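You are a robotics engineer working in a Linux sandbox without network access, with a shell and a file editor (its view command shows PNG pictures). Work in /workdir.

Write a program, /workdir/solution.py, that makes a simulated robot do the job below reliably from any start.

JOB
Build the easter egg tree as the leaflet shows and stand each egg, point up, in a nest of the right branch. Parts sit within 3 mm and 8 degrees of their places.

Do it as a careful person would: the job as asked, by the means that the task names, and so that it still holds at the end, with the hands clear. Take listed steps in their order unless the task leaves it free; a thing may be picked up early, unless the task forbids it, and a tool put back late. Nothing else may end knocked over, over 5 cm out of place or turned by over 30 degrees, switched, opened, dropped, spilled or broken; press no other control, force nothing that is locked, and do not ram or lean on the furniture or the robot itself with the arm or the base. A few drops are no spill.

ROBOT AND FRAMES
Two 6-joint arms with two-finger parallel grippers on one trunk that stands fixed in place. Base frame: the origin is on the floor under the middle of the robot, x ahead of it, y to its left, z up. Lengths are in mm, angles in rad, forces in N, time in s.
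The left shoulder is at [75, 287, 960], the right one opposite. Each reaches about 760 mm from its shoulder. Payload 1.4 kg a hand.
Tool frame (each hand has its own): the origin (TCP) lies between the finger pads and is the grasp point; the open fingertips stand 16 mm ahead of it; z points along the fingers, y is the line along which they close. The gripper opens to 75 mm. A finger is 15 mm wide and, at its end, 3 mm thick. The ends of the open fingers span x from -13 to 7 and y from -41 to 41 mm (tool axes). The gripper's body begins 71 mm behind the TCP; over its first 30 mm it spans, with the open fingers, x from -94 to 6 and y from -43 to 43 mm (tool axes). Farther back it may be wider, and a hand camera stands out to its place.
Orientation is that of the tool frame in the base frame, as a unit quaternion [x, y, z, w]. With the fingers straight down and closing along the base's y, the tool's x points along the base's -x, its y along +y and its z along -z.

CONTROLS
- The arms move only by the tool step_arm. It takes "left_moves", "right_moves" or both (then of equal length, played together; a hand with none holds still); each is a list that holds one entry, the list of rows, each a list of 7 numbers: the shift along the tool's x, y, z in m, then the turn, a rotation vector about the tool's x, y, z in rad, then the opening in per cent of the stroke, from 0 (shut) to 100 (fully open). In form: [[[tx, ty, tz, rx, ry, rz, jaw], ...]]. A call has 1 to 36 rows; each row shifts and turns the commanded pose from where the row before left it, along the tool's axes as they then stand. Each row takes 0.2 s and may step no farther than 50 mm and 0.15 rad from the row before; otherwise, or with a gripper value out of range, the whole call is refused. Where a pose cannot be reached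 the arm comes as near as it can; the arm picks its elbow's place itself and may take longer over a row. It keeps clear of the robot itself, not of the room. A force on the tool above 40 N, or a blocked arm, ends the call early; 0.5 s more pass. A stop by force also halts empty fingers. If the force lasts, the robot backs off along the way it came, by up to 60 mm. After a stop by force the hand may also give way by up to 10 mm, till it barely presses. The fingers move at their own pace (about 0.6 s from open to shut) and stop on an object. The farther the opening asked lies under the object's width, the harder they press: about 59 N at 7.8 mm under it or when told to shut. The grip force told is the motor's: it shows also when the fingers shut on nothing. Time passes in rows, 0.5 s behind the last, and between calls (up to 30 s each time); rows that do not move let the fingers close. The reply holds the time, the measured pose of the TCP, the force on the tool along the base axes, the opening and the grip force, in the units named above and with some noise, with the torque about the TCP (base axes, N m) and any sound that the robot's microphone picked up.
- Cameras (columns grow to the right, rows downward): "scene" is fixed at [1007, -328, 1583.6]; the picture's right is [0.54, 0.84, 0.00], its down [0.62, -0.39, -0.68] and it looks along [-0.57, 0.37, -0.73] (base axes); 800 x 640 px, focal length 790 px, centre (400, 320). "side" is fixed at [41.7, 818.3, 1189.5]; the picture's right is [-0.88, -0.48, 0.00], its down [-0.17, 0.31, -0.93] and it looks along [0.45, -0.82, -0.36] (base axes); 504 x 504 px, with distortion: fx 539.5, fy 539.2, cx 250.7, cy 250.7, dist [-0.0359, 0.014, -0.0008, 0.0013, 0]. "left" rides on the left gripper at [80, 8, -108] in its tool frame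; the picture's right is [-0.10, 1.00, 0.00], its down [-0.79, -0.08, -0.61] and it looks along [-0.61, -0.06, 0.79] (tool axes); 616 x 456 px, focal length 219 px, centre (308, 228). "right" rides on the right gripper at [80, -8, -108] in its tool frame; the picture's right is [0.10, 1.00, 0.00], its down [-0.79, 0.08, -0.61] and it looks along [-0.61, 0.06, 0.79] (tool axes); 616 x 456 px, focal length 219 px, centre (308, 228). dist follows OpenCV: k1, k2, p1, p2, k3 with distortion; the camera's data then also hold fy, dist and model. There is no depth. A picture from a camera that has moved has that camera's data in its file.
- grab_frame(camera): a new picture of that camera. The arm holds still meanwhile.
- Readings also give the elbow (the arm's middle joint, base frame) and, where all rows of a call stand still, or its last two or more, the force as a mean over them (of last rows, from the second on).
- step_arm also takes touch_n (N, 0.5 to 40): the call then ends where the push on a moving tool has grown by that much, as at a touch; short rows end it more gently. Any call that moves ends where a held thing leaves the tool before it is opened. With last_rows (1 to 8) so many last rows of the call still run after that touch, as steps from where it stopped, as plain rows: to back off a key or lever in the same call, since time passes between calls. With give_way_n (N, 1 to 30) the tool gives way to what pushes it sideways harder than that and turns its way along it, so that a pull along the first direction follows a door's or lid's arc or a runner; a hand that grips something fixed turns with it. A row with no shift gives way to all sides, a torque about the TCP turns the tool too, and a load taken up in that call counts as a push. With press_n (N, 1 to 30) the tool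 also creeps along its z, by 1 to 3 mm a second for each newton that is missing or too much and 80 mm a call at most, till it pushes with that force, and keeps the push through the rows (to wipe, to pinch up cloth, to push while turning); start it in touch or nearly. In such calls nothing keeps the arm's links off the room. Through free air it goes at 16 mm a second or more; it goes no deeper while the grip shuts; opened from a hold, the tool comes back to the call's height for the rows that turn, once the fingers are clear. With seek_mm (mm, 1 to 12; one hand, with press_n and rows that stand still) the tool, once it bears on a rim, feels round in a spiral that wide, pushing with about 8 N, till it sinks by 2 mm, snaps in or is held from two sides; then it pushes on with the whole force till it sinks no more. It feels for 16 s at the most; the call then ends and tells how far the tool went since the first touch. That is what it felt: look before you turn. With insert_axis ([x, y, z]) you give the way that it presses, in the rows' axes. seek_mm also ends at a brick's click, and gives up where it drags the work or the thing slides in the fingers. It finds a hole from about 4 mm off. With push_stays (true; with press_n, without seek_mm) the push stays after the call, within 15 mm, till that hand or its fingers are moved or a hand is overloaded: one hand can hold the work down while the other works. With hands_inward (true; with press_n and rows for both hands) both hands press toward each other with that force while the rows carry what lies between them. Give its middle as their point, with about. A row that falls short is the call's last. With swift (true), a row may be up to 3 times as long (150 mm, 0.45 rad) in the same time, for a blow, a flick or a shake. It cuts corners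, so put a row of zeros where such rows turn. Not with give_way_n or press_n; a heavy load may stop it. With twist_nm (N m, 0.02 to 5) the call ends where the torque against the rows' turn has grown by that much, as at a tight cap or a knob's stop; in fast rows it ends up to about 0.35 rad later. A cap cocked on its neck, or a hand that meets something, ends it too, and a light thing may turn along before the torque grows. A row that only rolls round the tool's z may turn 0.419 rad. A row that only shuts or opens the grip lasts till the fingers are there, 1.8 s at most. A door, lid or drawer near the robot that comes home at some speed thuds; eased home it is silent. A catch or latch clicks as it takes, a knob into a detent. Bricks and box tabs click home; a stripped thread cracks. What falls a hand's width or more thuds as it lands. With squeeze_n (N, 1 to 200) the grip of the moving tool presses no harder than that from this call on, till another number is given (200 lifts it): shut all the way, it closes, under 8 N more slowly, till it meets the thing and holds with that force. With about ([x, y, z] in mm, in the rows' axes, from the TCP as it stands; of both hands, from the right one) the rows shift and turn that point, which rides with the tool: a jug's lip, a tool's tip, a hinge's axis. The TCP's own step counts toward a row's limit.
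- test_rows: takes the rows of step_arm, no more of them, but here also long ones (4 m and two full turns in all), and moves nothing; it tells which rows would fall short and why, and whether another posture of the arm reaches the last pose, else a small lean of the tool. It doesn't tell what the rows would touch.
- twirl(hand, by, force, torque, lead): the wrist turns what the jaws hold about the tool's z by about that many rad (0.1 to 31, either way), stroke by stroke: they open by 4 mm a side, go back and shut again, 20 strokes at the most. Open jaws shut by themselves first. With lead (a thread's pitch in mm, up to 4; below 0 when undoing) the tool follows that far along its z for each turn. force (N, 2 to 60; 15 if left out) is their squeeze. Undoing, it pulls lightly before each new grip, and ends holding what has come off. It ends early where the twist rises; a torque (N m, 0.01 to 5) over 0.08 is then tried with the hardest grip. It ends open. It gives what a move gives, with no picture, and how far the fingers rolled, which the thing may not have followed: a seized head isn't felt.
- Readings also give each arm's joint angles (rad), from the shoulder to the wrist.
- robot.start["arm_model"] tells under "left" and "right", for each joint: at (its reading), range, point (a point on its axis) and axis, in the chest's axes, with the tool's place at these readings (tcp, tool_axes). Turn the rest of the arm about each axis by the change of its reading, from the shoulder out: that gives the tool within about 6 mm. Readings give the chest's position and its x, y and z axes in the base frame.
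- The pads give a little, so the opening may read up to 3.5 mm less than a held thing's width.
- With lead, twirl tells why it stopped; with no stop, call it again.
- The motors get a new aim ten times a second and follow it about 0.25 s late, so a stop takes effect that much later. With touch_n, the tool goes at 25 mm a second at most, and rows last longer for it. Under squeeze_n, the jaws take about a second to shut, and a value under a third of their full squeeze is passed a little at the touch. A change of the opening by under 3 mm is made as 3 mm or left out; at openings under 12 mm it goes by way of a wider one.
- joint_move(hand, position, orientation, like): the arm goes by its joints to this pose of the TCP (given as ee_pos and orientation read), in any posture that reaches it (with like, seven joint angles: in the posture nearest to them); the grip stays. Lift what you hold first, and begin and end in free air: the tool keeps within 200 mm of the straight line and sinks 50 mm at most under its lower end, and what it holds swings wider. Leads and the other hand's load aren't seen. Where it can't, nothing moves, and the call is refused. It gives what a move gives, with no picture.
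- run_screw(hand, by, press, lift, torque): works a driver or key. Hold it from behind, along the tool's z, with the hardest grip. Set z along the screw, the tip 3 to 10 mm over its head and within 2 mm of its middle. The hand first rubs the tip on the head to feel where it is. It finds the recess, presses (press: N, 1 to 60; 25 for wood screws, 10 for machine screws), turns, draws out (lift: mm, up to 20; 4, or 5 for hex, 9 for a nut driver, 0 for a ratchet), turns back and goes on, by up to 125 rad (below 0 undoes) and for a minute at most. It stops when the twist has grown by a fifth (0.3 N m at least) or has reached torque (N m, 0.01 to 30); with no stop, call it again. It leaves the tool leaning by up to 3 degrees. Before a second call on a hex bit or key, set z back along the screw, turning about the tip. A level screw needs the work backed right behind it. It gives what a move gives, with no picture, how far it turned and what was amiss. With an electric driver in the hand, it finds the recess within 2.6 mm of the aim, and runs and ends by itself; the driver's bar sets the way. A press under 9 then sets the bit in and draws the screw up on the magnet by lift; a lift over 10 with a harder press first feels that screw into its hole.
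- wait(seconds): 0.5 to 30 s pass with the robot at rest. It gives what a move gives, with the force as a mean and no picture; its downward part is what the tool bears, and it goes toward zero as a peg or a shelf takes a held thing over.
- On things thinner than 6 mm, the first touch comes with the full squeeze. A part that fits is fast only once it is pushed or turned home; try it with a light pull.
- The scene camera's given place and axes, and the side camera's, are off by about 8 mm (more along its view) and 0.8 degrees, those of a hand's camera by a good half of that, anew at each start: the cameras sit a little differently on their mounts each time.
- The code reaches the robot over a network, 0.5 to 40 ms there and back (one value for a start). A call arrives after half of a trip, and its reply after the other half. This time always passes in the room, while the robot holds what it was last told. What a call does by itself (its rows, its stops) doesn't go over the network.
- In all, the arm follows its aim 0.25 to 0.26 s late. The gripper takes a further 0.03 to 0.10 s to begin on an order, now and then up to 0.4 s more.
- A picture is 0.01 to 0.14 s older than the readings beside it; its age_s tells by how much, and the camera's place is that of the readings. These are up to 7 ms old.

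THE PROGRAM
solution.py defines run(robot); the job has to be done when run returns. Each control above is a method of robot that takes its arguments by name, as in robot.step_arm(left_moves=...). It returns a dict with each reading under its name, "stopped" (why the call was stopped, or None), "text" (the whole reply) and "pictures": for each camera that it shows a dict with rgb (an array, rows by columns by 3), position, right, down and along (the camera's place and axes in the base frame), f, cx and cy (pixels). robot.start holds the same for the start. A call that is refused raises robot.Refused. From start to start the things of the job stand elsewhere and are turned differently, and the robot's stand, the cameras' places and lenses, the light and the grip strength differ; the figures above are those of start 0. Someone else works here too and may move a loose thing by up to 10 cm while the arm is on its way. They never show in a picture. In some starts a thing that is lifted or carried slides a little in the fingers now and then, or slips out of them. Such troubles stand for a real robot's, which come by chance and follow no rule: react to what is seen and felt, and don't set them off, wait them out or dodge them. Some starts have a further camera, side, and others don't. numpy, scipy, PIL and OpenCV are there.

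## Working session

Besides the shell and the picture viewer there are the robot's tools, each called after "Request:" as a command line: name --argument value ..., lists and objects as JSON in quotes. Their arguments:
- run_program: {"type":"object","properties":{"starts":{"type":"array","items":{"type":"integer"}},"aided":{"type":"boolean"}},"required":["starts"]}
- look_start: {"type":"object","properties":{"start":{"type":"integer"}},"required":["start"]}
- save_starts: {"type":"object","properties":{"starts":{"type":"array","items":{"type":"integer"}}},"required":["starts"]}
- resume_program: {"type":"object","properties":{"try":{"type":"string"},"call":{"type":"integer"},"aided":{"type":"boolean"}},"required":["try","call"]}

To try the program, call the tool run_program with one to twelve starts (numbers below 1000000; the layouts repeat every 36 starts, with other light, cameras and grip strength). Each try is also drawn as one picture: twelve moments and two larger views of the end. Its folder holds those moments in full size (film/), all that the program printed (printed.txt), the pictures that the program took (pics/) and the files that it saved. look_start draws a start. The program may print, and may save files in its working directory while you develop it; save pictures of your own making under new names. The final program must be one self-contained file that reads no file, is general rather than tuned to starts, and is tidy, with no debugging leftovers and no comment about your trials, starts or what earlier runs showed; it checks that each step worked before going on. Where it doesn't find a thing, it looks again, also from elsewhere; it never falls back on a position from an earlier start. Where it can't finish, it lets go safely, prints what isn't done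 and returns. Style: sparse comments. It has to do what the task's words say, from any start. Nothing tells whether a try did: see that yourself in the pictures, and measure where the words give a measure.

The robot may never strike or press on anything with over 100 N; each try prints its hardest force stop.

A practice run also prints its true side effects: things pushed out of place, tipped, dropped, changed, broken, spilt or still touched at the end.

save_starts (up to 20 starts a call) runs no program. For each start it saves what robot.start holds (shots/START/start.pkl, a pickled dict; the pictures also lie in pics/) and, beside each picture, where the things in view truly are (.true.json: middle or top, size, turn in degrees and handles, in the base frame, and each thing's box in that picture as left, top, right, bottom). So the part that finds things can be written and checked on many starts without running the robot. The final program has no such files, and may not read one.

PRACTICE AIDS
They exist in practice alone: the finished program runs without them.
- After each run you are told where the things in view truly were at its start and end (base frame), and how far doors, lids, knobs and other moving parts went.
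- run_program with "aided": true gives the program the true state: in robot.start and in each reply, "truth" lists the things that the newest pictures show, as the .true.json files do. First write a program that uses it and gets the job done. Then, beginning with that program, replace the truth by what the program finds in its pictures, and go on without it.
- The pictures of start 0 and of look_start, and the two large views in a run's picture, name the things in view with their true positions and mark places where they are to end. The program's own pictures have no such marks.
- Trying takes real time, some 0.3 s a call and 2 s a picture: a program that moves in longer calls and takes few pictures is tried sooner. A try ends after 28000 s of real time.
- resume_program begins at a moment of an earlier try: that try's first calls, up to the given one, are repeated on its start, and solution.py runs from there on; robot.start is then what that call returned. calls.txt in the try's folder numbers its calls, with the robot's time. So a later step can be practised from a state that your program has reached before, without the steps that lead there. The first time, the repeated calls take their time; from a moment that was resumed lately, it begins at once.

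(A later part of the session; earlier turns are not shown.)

```bash
cd /workdir; cat src/f_job.py | sed -n 1,420p
```

```text
# ---------------------------------------------------------------- the job

STACK = ['trunk piece', 'long branch', 'trunk piece', 'middle branch', 'trunk piece', 'short branch', 'bird']
PARTS = ['foot', *REACH, *EGGS, *EGGS, 'trunk piece', 'trunk piece', 'trunk piece', 'bird']
SYMMETRY = {'trunk piece': 4, 'bird': 1, **dict.fromkeys(REACH, 2)}
HOVER, SLACK = 32, 10


def middle(part):
    return apply(part.T, skin(part.kind)[0].mean(0))


class Site:
    """Where a part is to sit: a pose on a base, which the part enters from `depth` above, in any of `ways` turns."""

    def __init__(self, base, local, depth, ways, supports):
        self.base, self.local, self.depth, self.ways, self.supports = base, local, depth, ways, supports
        self.lift, self.play = (depth + 14, 1.5) if base.kind in REACH else (depth + 22, 0.8)

    def level(self, way=0, up=0):
        return self.base.levelled() @ self.local @ upright(UP * up, way * 2 * np.pi / self.ways)

    def at(self, way=0, up=0):
        """The part's pose: plumb, but where the site is while the tree leans."""
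        return shifted(self.level(way, up), ((self.base.T - self.base.levelled()) @ self.local)[:3, 3])

    def offset(self, part):
        return inv(self.base.T @ self.local) @ part.T

    def near(self, part):
        centre = skin(part.kind)[0].mean(0)
        return np.linalg.norm(apply(self.offset(part), centre) - centre) < 22

    def holds(self, part, lenience=1.0):
        """A part is straight once it is down on its peg; an egg either stands on its flat end or lies well over."""
        off = self.offset(part)
        return (np.linalg.norm(apply(off, UP * 20) - UP * 20) < 5 * lenience and lean(off) < 11 * DEG
                and abs(wrap(heading(off), 2 * np.pi / self.ways)) < 7 * DEG * lenience)

    def seat(self, part):
        """Take a part to sit as its peg or its nest allows."""
        off = self.offset(part)
        T = self.base.T @ self.local @ upright((*np.clip(off[:2, 3] * 0.7, -self.play, self.play), 0), heading(off))
        part.put(T, (0.5, 0.5, 0.15, 0.2, 0.2, 1.5), self.supports[-1])
        self.place = part.local[:3, 3]


class Job:
    def __init__(self, robot):
        self.robot, self.arms = robot, [Arm(robot, 'left'), Arm(robot, 'right')]
        self.board = Thing('board', upright((450, 0, BOARD_LEVEL)), (0.1, 0.1, 0.01, 0.001, 0.001, 0.01))
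        self.furnish()
        self.overseer = Body(camera(robot.start['pictures']['scene']), (10, 10, 10, 1, 1, 1))
        self.parts, self.tree, self.sites, self.rings, self.leads, self.views, self.seen = [], [], {}, [], [], [], {}
        self.steadier = self.latest = None

    def furnish(self):
        """The table, the leaflet's stand behind the board, the robot's own platform and the layer that loose parts lie in."""
        self.table = fixture(box((-230, 600), (-900, 900), (-60, -12)), self.board)
        self.apron = fixture(box((-185, 185), (-410, 410), (-14, -12)), self.board, 'table')
        self.leaflet = fixture(slab([(195, -12), (330, 255), (600, 255), (600, -12)], 450), self.board)
        self.platform = fixture(box((-300, 188), (-418, 418), (808, 884)), None)
        self.layer = fixture(box((-230, 200), (-550, 550), (0, 58)), self.board)

    @property
    def things(self):
        return [self.board, self.apron, self.platform] + self.parts + [thing for arm in self.arms for thing in (arm.hand, arm.forearm)]

    @property
    def free_arms(self):
        return [arm for arm in self.arms if arm is not self.steadier]

    @property
    def stack(self):
        """The parts that are threaded on the foot's peg and on each other, from the bottom up."""
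        return [part for part in self.tree[2:] if part.kind not in EGGS]

    def other(self, arm):
        return self.arms[arm is self.arms[0]]

    def holder(self):
        return next((arm for arm in self.arms if arm.held), None)

    def loose(self, kind):
        return [part for part in self.parts if part.kind == kind and part not in self.tree]

    def missing(self):
        return list((Counter(PARTS) - Counter(part.kind for part in self.parts)).elements())

    def forget(self, part):
        """Give up a part's place as known; it is the first where the part will be sought."""
        self.parts.remove(part)
        self.tree = [other for other in self.tree if other is not part]
        self.leads.append(part)
        part.put(part.T if part.parent in self.tree else shifted(part.T, UP * (BOARD_LEVEL + 20 - middle(part)[2])), np.ones(6))
        for arm in self.arms:
            arm.held = None if arm.held is part else arm.held

    # Looking

    def sight(self, arms, unsteady):
        """Take pictures and keep those whose camera can be fitted to the steady things. Returns their arms."""
        steady = [self.board, self.apron] + [part for part in self.parts if part not in unsteady + [arm.held for arm in self.arms]]
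        self.views, self.seen = [], {}
        for arm, view in [(arm, arm.snap()) for arm in arms]:
            arm.tone = view.balance(self.things, arm.tone)
            if view.locate(self.things, steady) > -0.25:
                arm.allow()
                self.views.append(view)
            else:
                arm.predict()
        return [arm for arm in arms if arm.eye in [view.eye for view in self.views]]

    def look(self, arms):
        """Fit the cameras, the hands and the parts to new pictures. Returns the share of each outline that is borne out."""
        tipping = self.stack if len(self.stack) == len(STACK) else []
        arms = self.sight(arms, riders(self.parts, tipping[0]) if tipping else [])
        if not arms:
            return Counter()
        for part in self.parts:
            tips, turns = 0.8 * (part in tipping), 0.3 * (part.kind not in EGGS and part not in self.tree[:2])
            part.loosen((0.2, 0.2, 0, tips, tips, turns))
            if part in self.tree[2:]:
                site = self.sites[part]
                part.tether(site.place, (0.6 * site.play, 0.6 * site.play, 0.2 + 0.6 * tips))
        self.board.loosen((0.3, 0.3, 0, 0, 0, 0.03))
        wanted = [self.board] + self.parts + [arm.hand for arm in arms]
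        self.seen = refine(self.views, self.things, [arm.eye for arm in arms] + wanted, (7, 4, 2.5, 1.5), wanted)
        for branch in tipping[1::2]:
            if self.seen[branch][0] > 40 and self.seen[branch][1] < 0.6:
                fit_tipping(self.views, self.things, branch)
                self.seen = refine(self.views, self.things, riders(self.parts, tipping[0]), (4, 2.5, 1.5), self.parts)
        for arm in arms:
            arm.learn()
        return Counter({thing: share for thing, (_, share) in self.seen.items()})

    def spots(self):
        """Points on the board and on the table round it where a part may rest."""
        cells = np.mgrid[-200:201:4, -560:561:4].reshape(2, -1).T
        spots = apply(self.board.T, np.c_[cells, np.where((abs(cells) < (150, 370)).all(1), 0, -12)])
        return spots[spots[:, 0] > 205]

    def seats(self, kind):
        """The sites on the tree where a lost part of this kind may have come to rest."""
        due, site = self.next_step() if self.tree else (None, None)
        return self.nests(REACH, self.parts) if kind in EGGS else [site] * (kind == due)

    def add(self, part):
        for site in self.seats(part.kind):
            if site.near(part):
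                part.put(part.T, (2, 2, 2, 5, 5, 10), site.supports[-1])
        self.parts.append(part)
        if part.kind == 'foot':
            part.put(upright(part.T[:3, 3], heading(self.board.T)), (3, 3, 0.1, 0.1, 0.1, 0.1))
            self.tree = [part, Thing('peg', part.T, (0.3, 0.3, 0.1, 0.1, 0.1, 1.5), part)]
            self.parts.append(self.tree[1])
        refine(self.views, self.things, [view.eye for view in self.views] + self.parts, (5, 3, 1.5))
        if part.kind == 'trunk piece':
            fit_spin(self.views, self.things, part)

    def search(self, trust=0.85):
        """Seek the missing parts in the newest pictures, the plainest first. What is seen but not trusted becomes a lead."""
        while self.views and self.missing():
            fits = [find(self.views, self.things, kind, self.spots(), [site.at() for site in self.seats(kind)])
                    for kind in dict.fromkeys(self.missing())]
            fits, count = sorted(filter(None, fits), key=lambda fit: -fit.trust), len(self.parts)
            for fit in fits:
                if fit.trust > max(trust, fits[0].trust - 0.3) and Room(self.parts[count:]).gap(part_balls(fit.thing.kind, fit.T)) > -6:
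                    self.add(fit.thing)
            if len(self.parts) == count:
                self.leads += [fit.thing for fit in fits if all(np.linalg.norm(middle(lead) - middle(fit.thing)) > 30 for lead in self.leads)]
                break
        self.leads = [lead for lead in self.leads if lead.kind in self.missing()]

    def review(self, trust=0.85):
        """Give up the parts that the newest pictures do not bear out, and seek them there."""
        fixed = self.tree[:2] + self.stack[:len(STACK) - 1] + [arm.held for arm in self.arms] + self.tree[-1:] * bool(self.steadier)
        for part, (count, share) in self.seen.items():
            if part in self.parts and part not in fixed:
                if part.kind in EGGS and part.parent and count > 25 and share < 0.7:
                    share = self.check_egg(part)
                blurred = count > 35 and share < (0.3 if part.kind == 'bird' else 0.4) and not part.parent
                if blurred or share < 0.6 and likeness(self.views, self.things, part).wrong > 0.4:
                    self.forget(part)
        self.search(trust)

    def check_egg(self, egg):
        """See whether an egg stands upright; one that has toppled counts as loose. Returns the share borne out."""
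        standing = upright((*apply(egg.T, UP * EGG_BELLY)[:2], BOARD_LEVEL))
        if egg.parent:
            standing = min((site.base.T @ site.local for site in self.nests([egg.parent.kind], [])),
                           key=lambda T: np.linalg.norm((T - egg.T)[:3, 3]))
        if egg.parent or lean(egg.T) < 1:
            share = fit_tilt(self.views, self.things, egg, standing).share
        if not egg.parent and lean(egg.T) > 0.8:
            share = fit_lying(self.views, self.things, egg).share
        self.seen[egg] = self.seen[egg][0], share
        if egg in self.tree and self.sites[egg].holds(egg):
            self.sites[egg].seat(egg)
        elif egg in self.tree:
            self.tree.remove(egg)
        return share

    def overlook(self):
        """A picture of the whole table, with its camera fitted to the things."""
        view = View(self.robot.grab_frame(camera='scene')['pictures']['scene'], self.overseer)
        self.overseer.loosen((10, 10, 10, 1, 1, 1))
        tone = view.balance(self.things)
        view.locate(self.things, [self.board, self.apron] + self.parts)
        view.balance(self.things, tone)
        self.views, self.seen = [view], {}

    def anchor(self, arm, view):
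        """Fit a camera, and its hand, while only the board is known: pixels of neither board nor table do not count."""
        arm.eye.loosen((15, 15, 0, 0, 0, 2))
        arm.tone = view.balance(self.things)
        view.verdict *= view.odds.argmax(0) < 2
        merit = view.locate(self.things, [self.board, self.apron], np.inf, (0, 1, 2, 0.3) * 4)
        arm.tone = view.balance(self.things, arm.tone)
        refine([view], self.things, [arm.hand], (16, 10, 5, 2), [arm.hand])
        return merit

    def survey(self):
        self.board.local = find_board(View(self.robot.start['pictures']['scene'], self.overseer), BOARD_LEVEL)
        for arm in self.arms:
            arm.follow([arm.home])
        self.views = [arm.snap() for arm in self.arms]
        told = np.array([arm.eye.T[:3, 3] for arm in self.arms])
        for arm, view in zip(self.arms, self.views):
            self.anchor(arm, view)
        # Lay the scene where both cameras are nearest to their readings.
        seen = np.array([arm.eye.T[:3, 3] for arm in self.arms])
        yaw = np.angle(complex(*(told[0] - told[1])[:2]) / complex(*(seen[0] - seen[1])[:2]))
        shift = upright(told.mean(0) * (1, 1, 0), yaw) @ pose(-seen.mean(0) * (1, 1, 0))
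        for body in [self.board, self.overseer] + [arm.eye for arm in self.arms]:
            body.local = shift @ body.local
        self.search()
        for arm in self.arms:
            arm.eye.loosen((2, 2, 2, 0.3, 0.3, 0.3))
            arm.learn()
        for body in [self.board] + self.parts:
            body.loosen((1.5, 1.5, 0, 0, 0, 0) * np.array(body.parent is None))
        for y in (225, -250):
            self.examine(apply(self.board.T, (0, y, 20)), lambda ray: abs(ray[1]) + 0.2)

    def examine(self, target, worth, trust=0.85):
        """Look at a place from near by, with the arm on its side if it can, and seek the missing parts there."""
        for arm in sorted(self.free_arms, key=lambda arm: np.linalg.norm(arm.foot[:3, 3] - target)):
            if self.watch(arm, target, worth):
                self.look([arm])
                return self.review(trust)

    def study(self, egg):
        """Look at an egg that is not upright with both cameras: to one, its blunt end may pass for its point."""
        arms = [arm for arm in self.free_arms if self.watch(arm, middle(egg), lambda ray: 1.1 - abs(ray @ egg.T[:3, 2]))]
        egg.loosen((2, 2, 0, 0, 0, 5))
        self.look(arms)
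        if self.views:
            self.check_egg(egg)
        self.review()

    def seek(self, kinds):
        """Follow the leads, and look at one place after another until no part of these kinds is missing."""
        tour, followed = list(product((0, 1), [(0, -280), (0, 0), (0, 280), (-120, -120), (-120, 120), (0, -440), (0, 440)])), []
        overlooked = False
        while tour:
            repeats = [sum(np.linalg.norm(middle(lead) - place) < 40 for place in followed) for lead in self.leads]
            if min(repeats, default=3) < 3:
                lead = self.leads.pop(np.argmin(repeats))
                across = lead.T[:3, 1] if lead.kind == 'bird' else turn(2, min(repeats) * 2.1) @ (0.3, 0, -1)
                followed.append(middle(lead))
                self.examine(middle(lead), lambda ray: abs(ray @ across) ** 2, 0.8 - 0.13 * min(repeats))
            elif set(kinds) & set(self.missing()):
                if len(tour) % 4 == 2 and not overlooked:
                    overlooked = True
                    self.overlook()
                    self.search(np.inf)
                    continue
                (axis, (x, y)), overlooked = tour.pop(0), False
                self.examine(apply(self.board.T, (x, y, 20)), lambda ray: abs(ray[axis]) + 0.2)
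            else:
                break
        self.leads = []

    # Moving

    def load(self, arm):
        hand = hand_balls(round(max(arm.opening, arm.jaw)))
        return np.r_[hand, part_balls(arm.held.kind, inv(arm.hand.T) @ arm.held.T)] if arm.held else hand

    def obstacles(self, but):
        return [self.board, self.table, self.leaflet, self.platform] + [part for part in self.parts if part is not but]

    def room(self, arm, more=np.zeros((0, 4))):
        """What is in the arm's way: while a part is missing, that is the whole layer that it may lie in."""
        other = self.other(arm)
        balls = np.r_[other.balls(other.q, self.load(other)), more] + (0, 0, 0, 12)
        return Room(self.obstacles(arm.held) + [self.layer] * bool(self.missing()), balls)

    def way(self, arm, goal):
        """A free way to a posture; the other arm is parked if it bars it."""
        if goal is None:
            raise Mishap(f'the {arm.name} arm cannot reach')
        other, hand = self.other(arm), self.load(arm)
        barred = apart(self.room(arm).balls, arm.balls(goal, hand)).min() < 15
        way = None if barred else route(arm, goal, self.room(arm), hand, 200)
        if way is None and other is self.steadier:
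            way = route(arm, goal, self.room(arm), hand, 1000)
        if way is None and abs(other.q - other.park).max() > 0.1:
            self.relieve()
            aside = route(other, other.park, self.room(other), self.load(other), 1500)
            if aside:
                other.follow(aside)
        way = way or route(arm, goal, self.room(arm), hand, 1500)
        if way is None:
            raise Mishap(f'no free way for the {arm.name} arm')
        return way

    def travel(self, arm, T):
        """Take the tool to T; where the arm is unsure of its place, look before the last stretch."""
        way = self.way(arm, arm.joints(T, 0, SPARE))
        far = [i for i, q in enumerate(way) if np.linalg.norm((arm.tool(q) - T)[:3, 3]) > 55]
        if far and arm.unsure(way[-1]) > 3:
            arm.follow(way[:far[-1] + 1])
            self.look([arm])
            way = self.way(arm, arm.joints(T, 0, SPARE))
        arm.follow(way)

    def watch(self, arm, target, worth=None, keep_off=np.zeros((0, 4))):
        """Bring the arm's camera to a place with a clear view of the target."""
        room, hand, other, tries = self.room(arm, keep_off), self.load(arm), self.other(arm), 0
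        points = target + np.array(box((-12, 12), (-12, 12), (-10, 14)))
        for q in vantages(arm, target, worth):
            if room.gap(arm.balls(q, hand)) < 22:
                continue
            fingers = Thing('hand', arm.tool(q), np.ones(6))
            fingers.solids, eye = arm.hand.solids, (fingers.T @ arm.mount)[:3, 3]
            depth = cast(self.parts + [self.platform, other.hand, fingers], eye, unit(points - eye))[0]
            if (depth < np.linalg.norm(points - eye, axis=1) - 45).sum() > 1:
                continue
            way, tries = route(arm, q, self.room(arm), hand, 150), tries + 1
            if way:
                arm.follow(way)
            if way or tries == 4:
                return bool(way)
        return False

    # Choosing holds

    def best_move(self, kind, start, site, arms, ways, picking, placing):
        """The easiest hold that takes a part from the pose `start` to the site, in one of so many turns, and its pose there."""
        best, goals = SimpleNamespace(cost=np.inf), [site.at(way) for way in range(0, site.ways, site.ways // ways)]
        for arm, family in product(arms, grasps(kind, start, ways)):
            if family[0].rough and site.base.kind in PEGS:
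                continue
            tools = [goal @ family[0].T for goal in goals]
            costs = [placing(arm, tool, family[0].width + SLACK, site.lift) for tool in tools]
            for (gape, extra), grasp in product(((18, 0), (10, 9)), family):
                cost, opening = min(costs) + extra + 3 * grasp.rough, min(grasp.width + gape, STROKE)
                if cost < best.cost and (cost := cost + picking(arm, start @ grasp.T, opening, HOVER)) < best.cost:
                    best = SimpleNamespace(cost=cost, arm=arm, grasp=grasp, opening=opening, site=site,
                                           end=tools[np.argmin(costs)] @ inv(grasp.T))
        return best

    def nests(self, branches, eggs):
        """The nests of these branches that hold none of these eggs."""
        sites = [Site(branch, pose((side * REACH[branch.kind], 0, NEST_FLOOR)), NEST_TOP - NEST_FLOOR, 72, [branch])
                 for branch in self.tree if branch.kind in branches for side in (-1, 1)]
        return [site for site in sites if not any(site.near(egg) for egg in eggs if egg.kind in EGGS)]

    def stands(self, part, lying, near):
        """Free places to put a part down and take a new hold, the nearest first."""
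        rest, yaws = np.eye(4), (0, 90) if part.kind in REACH else range(0, 360, 45) if part.kind == 'bird' else (0,)
        if lying:
            rest, yaws = upright((0, 0, 0), -np.arctan2(part.T[1, 2], part.T[0, 2])) @ pose(R=part.T[:3, :3]), range(0, 360, 45)
            points = apply(rest, skin(part.kind)[0])
            rest = shifted(rest, -np.r_[points.mean(0)[:2], points[:, 2].min()])
        places = [(p, 0) for p in product((-120, -75, -30, 40, 105), range(-330, 331, 55), [0])
                  if np.linalg.norm(apply(self.board.T, p) - self.tree[0].T[:3, 3]) > 165 * (len(self.stack) > 1)]
        places += [(p, 8) for p in self.rings] * (part.kind in EGGS and not lying)
        room, found = Room([thing for thing in self.parts if thing is not part]), []
        for (p, depth), yaw in product(sorted(places, key=lambda p: np.linalg.norm(apply(self.board.T, p[0]) - near) - 99 * p[1]), yaws):
            local = upright(p, yaw * DEG) @ rest
            points = part_balls(part.kind, local)[:, :3]
            ringed = not depth and self.rings and cdist(self.rings, points).min() < 35
            if (abs(points[:, :2]) < (145, 365)).all() and not ringed and room.gap(part_balls(part.kind, self.board.T @ local)) > 14:
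                ways = 1 if lying or part.kind == 'bird' else 2 if part.kind in REACH else 24
                found.append(Site(self.board, local, depth, ways, []))
        return found

    def rater(self, part, supports):
        balls = [arm.balls(arm.q, self.load(arm)) + (0, 0, 0, 15) for arm in self.arms if arm is self.steadier]
        return Rater(self.obstacles(part), [self.board, self.table, *supports], np.reshape(balls, (-1, 4)))

    def plan(self, part, site, finishers):
        """The next move of a part toward its site, where one of these arms is to put it: straight there, or to a better hold."""
        @cache
        def rater(*supports):
            return self.rater(part, supports)

        def move(start, supports, goal):
            for ways in sorted({min(goal.ways, 24), goal.ways}):
                best = self.best_move(part.kind, start, goal, finishers if goal is site else self.free_arms, ways,
                                      rater(*supports), rater(*goal.supports))
                if best.cost < 6:
                    break
            return best

        def via(best, stands, enough, onward):
            for i, stand in enumerate(stands):
                if best.cost < enough + 12 * i / len(stands):
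                    break
                first = move(part.T, under, stand)
                if first.cost + 3 < best.cost and not (stand.near(part) and np.trace(stand.offset(part)) > 3.8):
                    first.cost += 3 + onward(first.end, stand.supports)
                    best = min(best, first, key=lambda option: option.cost)
            return best
```

```bash
cd /workdir; cat src/f_job.py | sed -n 421,810p
```

```text
        under, halfway, lying = part.chain()[1:3], (part.T[:3, 3] + site.base.T[:3, 3]) / 2, lean(part.T) > 0.8
        stands = self.stands(part, False, halfway)
        best = via(move(part.T, under, site), stands, 7, lambda T, on: min(move(T, on, site).cost, 12 if lying else np.inf))
        if lying and best.cost > 24:
            best = via(best, self.stands(part, True, halfway), 24, lambda T, on: 15 + min(move(T, on, goal).cost for goal in stands[:40:5]))
        return best

    # Handling

    def helpers(self, arm, tool, target):
        """The other arm, if its camera can look across this one's at the target while this one goes to the pose `tool`."""
        other, across = self.other(arm), unit((target - arm.eye.T[:3, 3]) * (1, 1, 0))
        there = arm.balls(arm.joints(tool, 0, np.inf), self.load(arm))
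        return [other] * (other is self.steadier or self.watch(other, target, lambda ray: np.linalg.norm(np.cross(ray, across)), there))

    def confirm(self, arms, part, least):
        """Look at a part that is about to be taken: someone may have moved it."""
        share = self.look(arms)[part]
        if self.views and part.kind in EGGS and not part.parent and share < 0.7:
            share = self.check_egg(part)
        if not part.parent and (share < least or share < least + 0.15 and likeness(self.views, self.things, part).wrong > 0.25):
            self.forget(part)
        self.review()
        if part not in self.parts:
            raise Mishap(f'the {part.kind} is not where it was')

    def pick(self, part, move, site, least):
        arm, grasp, start = move.arm, move.grasp, part.T
        planned, lying, arm.jaw = start @ grasp.T, lean(start) > 0.8, move.opening
        self.travel(arm, shifted(planned, UP * HOVER))
        low = (planned @ arm.mount)[2, 3] < planned[2, 3] - 10
        arms = [arm] + (self.helpers(arm, planned, middle(part)) if low else [])
        part.loosen((3, 3, 0, 0, 0, 0 if part.kind in EGGS and not lying else 5))
        for attempt in range(5):
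            self.confirm(arms, part, least - 0.1 * bool(attempt))
            if part.kind == 'trunk piece' and not attempt:
                fit_spin(self.views, self.things, part)
            if site.holds(part):
                raise Mishap(f'the {part.kind} is in its place after all')
            grasp = min((other for family in grasps(part.kind, part.T, move.site.ways) for other in family),
                        key=lambda other: np.linalg.norm((part.T @ other.T - planned)[:3] * (1, 1, 1, 0.005)))
            goal = part.T @ grasp.T
            change, off = twist(inv(planned) @ goal), (goal - arm.hand.T)[:3, 3]
            if np.linalg.norm(change[3:]) > 30 * DEG or not np.isfinite(self.easiest_way(arm, part, move.site, grasp.T, grasp.width)[0]):
                raise Mishap(f'the {part.kind} is turned otherwise than it seemed')
            if abs(off @ arm.hand.T[:3, 1]) < 2 and abs(off[2]) < 1.8 and np.linalg.norm(off) < 3:
                break
            if attempt:
                arm.hit(goal, UP * 8)
                continue
            if np.linalg.norm(off[:2]) > 6:
                arm.line(shifted(goal, -UP * off[2]))
            arm.line(goal)
        arm.shut(20 if part.kind in EGGS else 40)
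        if not -4.5 < arm.opening - grasp.width < 3:
            arm.open(move.opening)
            self.forget(part)
            raise Mishap(f'no hold on the {part.kind}')
        if part.kind in EGGS and not lying and not part.parent:
            place = apply(inv(self.board.T), start[:3, 3]) * (1, 1, 0)
            self.rings = [ring for ring in self.rings if np.linalg.norm(ring - place) > 20] + [place]
        # The pads bring the part to the middle between them.
        tool, point = arm.hand.T, apply(part.T, grasp.point)
        part.put(shifted(part.T, -tool[:3, 1] * apply(inv(tool), point)[1]), (1, 1, 0.4, 1.5, 1.5, 3 * (part.kind not in EGGS) + 0.1))
        arm.held = part
        self.look(arms)
        part.put(part.T, (0.3, 0.3, 0.3, 1, 1, 2), arm.eye)
        arm.line(shifted(arm.hand.T, UP * HOVER))

    def tool_for(self, arm, T):
        return T @ inv(arm.held.T) @ arm.hand.T

    def track(self, arms, slide):
        """Look, allowing for the held part having slid by about `slide` mm, and try wider if it does not fit."""
        arm, part = arms[0], arms[0].held
        hold = part.local
        part.loosen(np.array([1, 1, 1.5, 1.7, 1.7, 1.7]) * slide)
        share = self.look(arms)[part]
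        if not self.views:
            return
        poor = 0.45 if part.kind == 'bird' else 0.6
        if share < poor + 0.15:
            share = fit_slid(self.views, self.things, part, arm.hand.T[:3, 2]).share
        if part.kind in EGGS and (slide > 1 or share < 0.7):
            share = fit_tilt(self.views, self.things, part, part.T).share
        if share < poor and fit_widely(self.views, self.things, part, arm.hand.T[:3, :3], (5, 0.5, 6, 2, 12, 2)).wrong > 0.35:
            part.local = hold
            raise Mishap(f'the {part.kind} is not in the fingers as it was')
        if slide <= 1 and np.linalg.norm(twist(inv(hold) @ part.local)[3:]) > 14 * DEG:
            raise Mishap(f'the {part.kind} has turned in the fingers')

    def entry_miss(self, arm, tip):
        """How far beside the tip the shoulder alone would bring the held part's socket; its height; the shoulder's way."""
        mouth = arm.held.T[:3, 3]
        arc = np.cross(arm.before[:3, :3] @ turn(2, arm.q[0])[:, 1], mouth - apply(arm.foot, links(arm.q)[0]))
        height = mouth[2] - tip[2, 3]
        return abs((mouth - arc * height / arc[2] - tip[:3, 3]) @ tip[:3, :2]).max(), height, arc / arc[2], -arc[2]

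    def enter(self, arms, site, way):
        """Line the held part's socket up with the peg and lower it over the tip, trying round about if it stands on it."""
        arm = arms[0]
        arm.line(self.tool_for(arm, site.at(way, site.depth + 10)))
        self.track(arms, 0.3)
        for x, y, yaw in [(0, 0, 0), (0, 0, 0), (0.9, 0.9, 3), (-0.9, -0.9, -3), (0.9, -0.9, -3), (-0.9, 0.9, 3)]:
            def tip():
                return site.at(way, site.depth) @ upright((x, y, 0), yaw * DEG)

            for attempt in range(14):
                arm.hit(self.tool_for(arm, shifted(tip(), 3.5 * self.entry_miss(arm, tip())[2])), UP * 9)
                if self.entry_miss(arm, tip())[0] < 0.7 + 0.04 * attempt or attempt % 5 == 4:
                    self.track(arms, 0.2)
                    if self.entry_miss(arm, tip())[0] < 0.55 + 0.04 * attempt:
                        break
            miss, height, _, lever = self.entry_miss(arm, tip())
            if miss < 2.5:
                arm.dip((height + 5) / lever)
                for _ in range(2):
                    if self.entry_miss(arm, tip())[1] > -3:
                        arm.line(self.tool_for(arm, shifted(tip(), -7 * UP)), 5)
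                if self.entry_miss(arm, tip())[1] < -3:
                    self.track(arms, 1)
                    if self.entry_miss(arm, tip())[1] < -2:
                        return
            arm.line(self.tool_for(arm, shifted(tip(), 10 * UP)))
            self.track(arms, 1)
        raise Mishap(f'the {arm.held.kind} does not go on to the peg')

    def lower(self, arms, site, way):
        """Take the held part down its peg or to the board."""
        arm = arms[0]
        for extra in (0.5, -0.5, -2):
            arm.line(self.tool_for(arm, site.level(way, extra)), 8)
            self.track(arms, 0.7)
            if (arm.held.T - site.at(way))[2, 3] < 2:
                return

    def nestle(self, arms, site, way):
        """Bring the held egg to the middle of the nest's floor, pressing a raised nest down until its branch is level."""
        arm, egg = arms[0], arms[0].held

        def aim(goal, tries):
            for _ in range(tries):
                arm.hit(self.tool_for(arm, goal), UP * 8)
                if (abs(egg.T - goal)[:3, 3] < (1, 1, 1.8)).all():
                    break

        arm.line(self.tool_for(arm, site.at(way, site.depth)))
        self.track(arms, 0.3)
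        aim(site.at(way, 5), 3)
        for attempt in range(8):
            raised = (site.at(way) - site.level(way))[2, 3]
            goal = site.level(way) if raised > 2 else shifted(site.at(way), UP * max(-9 - raised, 0))
            aim(goal, 3)
            if np.linalg.norm((egg.T - goal)[:3, 3]) > 12:
                break
            self.track(arms, 0.5)
            off = (egg.T - site.at(way))[:3, 3]
            if np.linalg.norm(off[:2]) < 1.3 + 0.2 * attempt and off[2] < 1.5 + 0.2 * attempt:
                return
        raise Mishap(f'the {egg.kind} does not go down into the nest')

    def easiest_way(self, arm, part, site, hold, width):
        rate = self.rater(part, site.supports)
        return min((rate(arm, site.at(way) @ hold, round(width + SLACK), site.lift, -3), way) for way in range(site.ways))

    def way_into(self, arm, site):
        cost, way = self.easiest_way(arm, arm.held, site, inv(arm.held.T) @ arm.hand.T, arm.opening)
        return way if np.isfinite(cost) else None

    def bring(self, arm, site):
        """Carry the held part to above the site, with the other arm's camera looking across. Returns the turn and the arms."""
        arms = [arm]
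        for _ in range(3):
            way = self.way_into(arm, site)
            if way is None:
                raise Mishap(f'the {arm.held.kind} is held awkwardly')
            tool = self.tool_for(arm, site.at(way))
            self.travel(arm, shifted(tool, UP * site.lift))
            if site.base is not self.board and len(arms) == 1:
                arms += self.helpers(arm, tool, site.at(way, site.depth)[:3, 3])
            self.track(arms, 1.5)
            if arm.held.kind == 'trunk piece' and self.views:
                fit_spin(self.views, self.things, arm.held)
            self.search()
            if any(site.near(part) for part in self.parts if part.kind in EGGS and part is not arm.held):
                raise Mishap('an egg is in the way')
            slid = twist(inv(tool) @ self.tool_for(arm, site.at(way)))
            if np.linalg.norm(slid[:3]) < 8 and np.linalg.norm(slid[3:]) < 8 * DEG:
                break
        return way, arms

    def put(self, arm, site):
        """Seat the held part in the site, let go and see how it sits."""
        part, (way, arms) = arm.held, self.bring(arm, site)
        try:
            if site.base.kind in PEGS:
                self.enter(arms, site, way)
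            (self.nestle if site.depth and part.kind in EGGS else self.lower)(arms, site, way)
        except Mishap:
            arm.line(shifted(arm.hand.T, UP * site.lift))
            raise
        if self.wants_steadying(site):
            self.steadier, arm.held = arm, None
            return part.put(part.T, (1, 1, 1, 2, 2, 3), site.base)
        arm.open(arm.opening + SLACK)
        goal, held, arm.held = site.at(way), part.T, None
        free = bool(site.depth) or lean(goal) > 0.8
        part.put(pose(np.r_[held[:2, 3], goal[2, 3]], (held if part.kind in EGGS else goal)[:3, :3]),
                 (1, 1, 1, 2, 2, 3) if free else (2, 2, 0.1, 0.1, 0.1, 5), site.supports[-1] if site.supports else None)
        arm.line(shifted(arm.hand.T, UP * site.lift))
        if site.base.kind in REACH:
            self.relieve()
        share = self.look(arms)[part]
        if self.views and part.kind in EGGS:
            self.check_egg(part)
        elif self.views and free and share < 0.5:
            self.seen[part] = self.seen[part][0], fit_widely(self.views, self.things, part, np.eye(3), (4, 4, 8, 8, 8, 5)).share
        self.review()

    def wants_steadying(self, site):
        """One egg alone tips one of the longer branches so far that it may topple; it is held until the other is in."""
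        if site.base.kind not in ('long branch', 'middle branch'):
            return False
        return any(not np.allclose(nest.local, site.local) for nest in self.nests([site.base.kind], self.parts))

    def relieve(self):
        """Let go of the egg that is held in its nest, if there is one."""
        arm = self.steadier
        if arm:
            arm.open(arm.opening + SLACK)
            self.steadier = None
            arm.line(shifted(arm.hand.T, UP * 26))
            self.look([arm])

    def shed(self, arm):
        """The last resort: open the hand just above a free place, in whatever posture gets there."""
        hand, room = self.load(arm), Room([part for part in self.parts if part is not arm.held])
        for stand, tilt, swing in product(self.stands(arm.held, False, arm.held.T[:3, 3]), (-20, -50), range(0, 360, 45)):
            R = downward(swing * DEG, tilt * DEG)
            T = pose(stand.at()[:3, 3] + UP * (4 + (hand[:, 3] - hand[:, :3] @ R[2]).max()), R)
            q = arm.joints(T)
            if not stand.depth and strain(q) < 2 and room.gap(arm.balls(q, hand)) > 20:
                self.travel(arm, T)
                arm.open(STROKE)
                self.forget(arm.held)
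                return arm.line(shifted(T, UP * 50))
        raise Mishap(f'there is no place to put the {arm.held.kind} down')

    def set_down(self, arm):
        """Put the held part on the board: upright if the hold allows it, else as it comes."""
        here = arm.held.T[:3, 3]
        for stand in self.stands(arm.held, False, here) + self.stands(arm.held, True, here):
            if self.way_into(arm, stand) is not None:
                return self.put(arm, stand)
        self.shed(arm)

    def retry(self, arm, site, failures):
        """Go on with a part that is still in the hand after so many failures."""
        if failures > 3:
            return self.shed(arm)
        self.track([arm], 1.5)
        if failures == 1 and self.way_into(arm, site) is not None:
            return self.put(arm, site)
        self.set_down(arm)

    def choose(self, parts, site):
        """A part and its next move. The arm far from the eggs takes the first of a pair, so that the other is free to fetch."""
        def best(arms):
            for part in parts:
                move = self.plan(part, site, arms)
                if move.cost < 25 or move.cost < np.inf and len(arms) == 2:
                    return part, move

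        choice = best([self.far_arm(parts)]) if self.wants_steadying(site) else best(self.free_arms) if self.steadier else None
        if not choice:
            self.relieve()
        return choice or best(self.arms)

    def far_arm(self, parts):
        return max(self.arms, key=lambda arm: sum(np.linalg.norm((part.T - arm.foot)[:3, 3]) for part in parts))

    def advance(self, kind, site, attempt):
        """Make one move toward having a part of this kind in the site."""
        if attempt > 4:
            self.relieve()
        if kind == 'bird' and attempt == 0:
            for bird in self.loose(kind):
                self.forget(bird)
        self.seek([] if self.loose(kind) else [kind])
        for egg in self.loose(kind) if kind in EGGS else ():
            if lean(egg.T) > 9 * DEG and egg in self.parts:
                self.study(egg)
        parts = [part for part in self.loose(kind) if site.near(part)] or self.loose(kind)
        if not parts:
            raise Mishap(f'the {kind} is not to be found')
        if site.holds(parts[0], 1 + 0.1 * attempt):
            return
        # A part on its way goes first, then what is near the foot: the branches will hang over it.
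        parts.sort(key=lambda part: np.linalg.norm((part.T - self.tree[0].T)[:2, 3]) * (part is not self.latest))
        choice = self.choose(parts, site)
        if not choice:
            self.forget(parts[0])
            raise Mishap(f'no hold takes the {kind} to its place')
        self.latest, move = choice
        self.pick(self.latest, move, site, (0.4 if kind == 'bird' else 0.55) - 0.03 * attempt)
        self.put(move.arm, move.site)

    def fill(self, kind, site):
        failures = 0
        for attempt in range(16):
            failures = failures + 1 if self.holder() else 0
            try:
                self.retry(self.holder(), site, failures) if failures else self.advance(kind, site, attempt)
            except Mishap as trouble:
                print(trouble)
            arm = self.holder()
            if arm and arm.opening < 8:
                self.forget(arm.held)
            for part in self.loose(kind):
                if not self.holder() and site.holds(part, 1 + 0.1 * attempt):
                    site.seat(part)
                    self.tree.append(part)
                    self.sites[part] = site
                    return
        raise Mishap(f'the {kind} is not in its place')

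    def next_step(self):
        """The kind of part that the leaflet asks for next and its site, or no kind when all are there."""
        under = self.tree[:2] + self.stack
        if len(self.stack) < len(STACK):
            kind, owner = STACK[len(self.stack)], [part for part in under if part.kind in PEGS][-1]
            seat = PEGS[owner.kind][0] + BAR_TOP * (under[-1] is not owner)
            square = heading(inv(owner.T) @ self.board.T)
            yaw = square - wrap(square, np.pi / 2) + np.clip(wrap(square, np.pi / 2), -2.5 * DEG, 2.5 * DEG)
            yaw += np.pi / 2 * (kind in ('long branch', 'short branch'))
            return kind, Site(owner, upright(UP * seat, yaw), PEGS[owner.kind][1] - seat, SYMMETRY[kind], under[-2:])
        for kind, branch in EGGS.items():
            sites, fetcher = self.nests([branch], self.tree), self.other(self.far_arm(self.loose(kind)))
            if sites:
                return kind, max(sites, key=lambda site: np.linalg.norm((site.at() - fetcher.foot)[:3, 3]))
        return None, None

    def inspect(self):
        """Look the tree over from both sides; an egg or the bird that does not sit right counts as loose again."""
        self.relieve()
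        arms = [arm for arm in self.arms if self.watch(arm, self.tree[0].T[:3, 3] + UP * 130, lambda ray: abs(ray[1]))]
        eggs = [part for part in self.tree if part.kind in EGGS]
        self.look(arms)
        for egg in eggs:
            if self.views and self.seen[egg][0] > 25:
                self.check_egg(egg)
        self.review()

    def build(self):
        self.survey()
        self.seek(PARTS)
        if not self.tree:
            raise Mishap('the foot is not to be found')
        for _ in range(24):
            if not self.next_step()[0]:
                self.inspect()
            if not self.next_step()[0]:
                return
            self.fill(*self.next_step())
        raise Mishap('not all parts stay in their places')

    def withdraw(self):
        for arm in self.arms:
            try:
                self.relieve()
                if arm.held:
                    self.set_down(arm)
                arm.follow(self.way(arm, arm.park))
            except Mishap as trouble:
                print(trouble)


def run(robot):
    job = Job(robot)
    try:
        job.build()
    except Mishap as trouble:
        print(f'Not done: {trouble}. Not on the tree:', ', '.join((Counter(PARTS) - Counter(part.kind for part in job.tree)).elements()))
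    job.withdraw()
```

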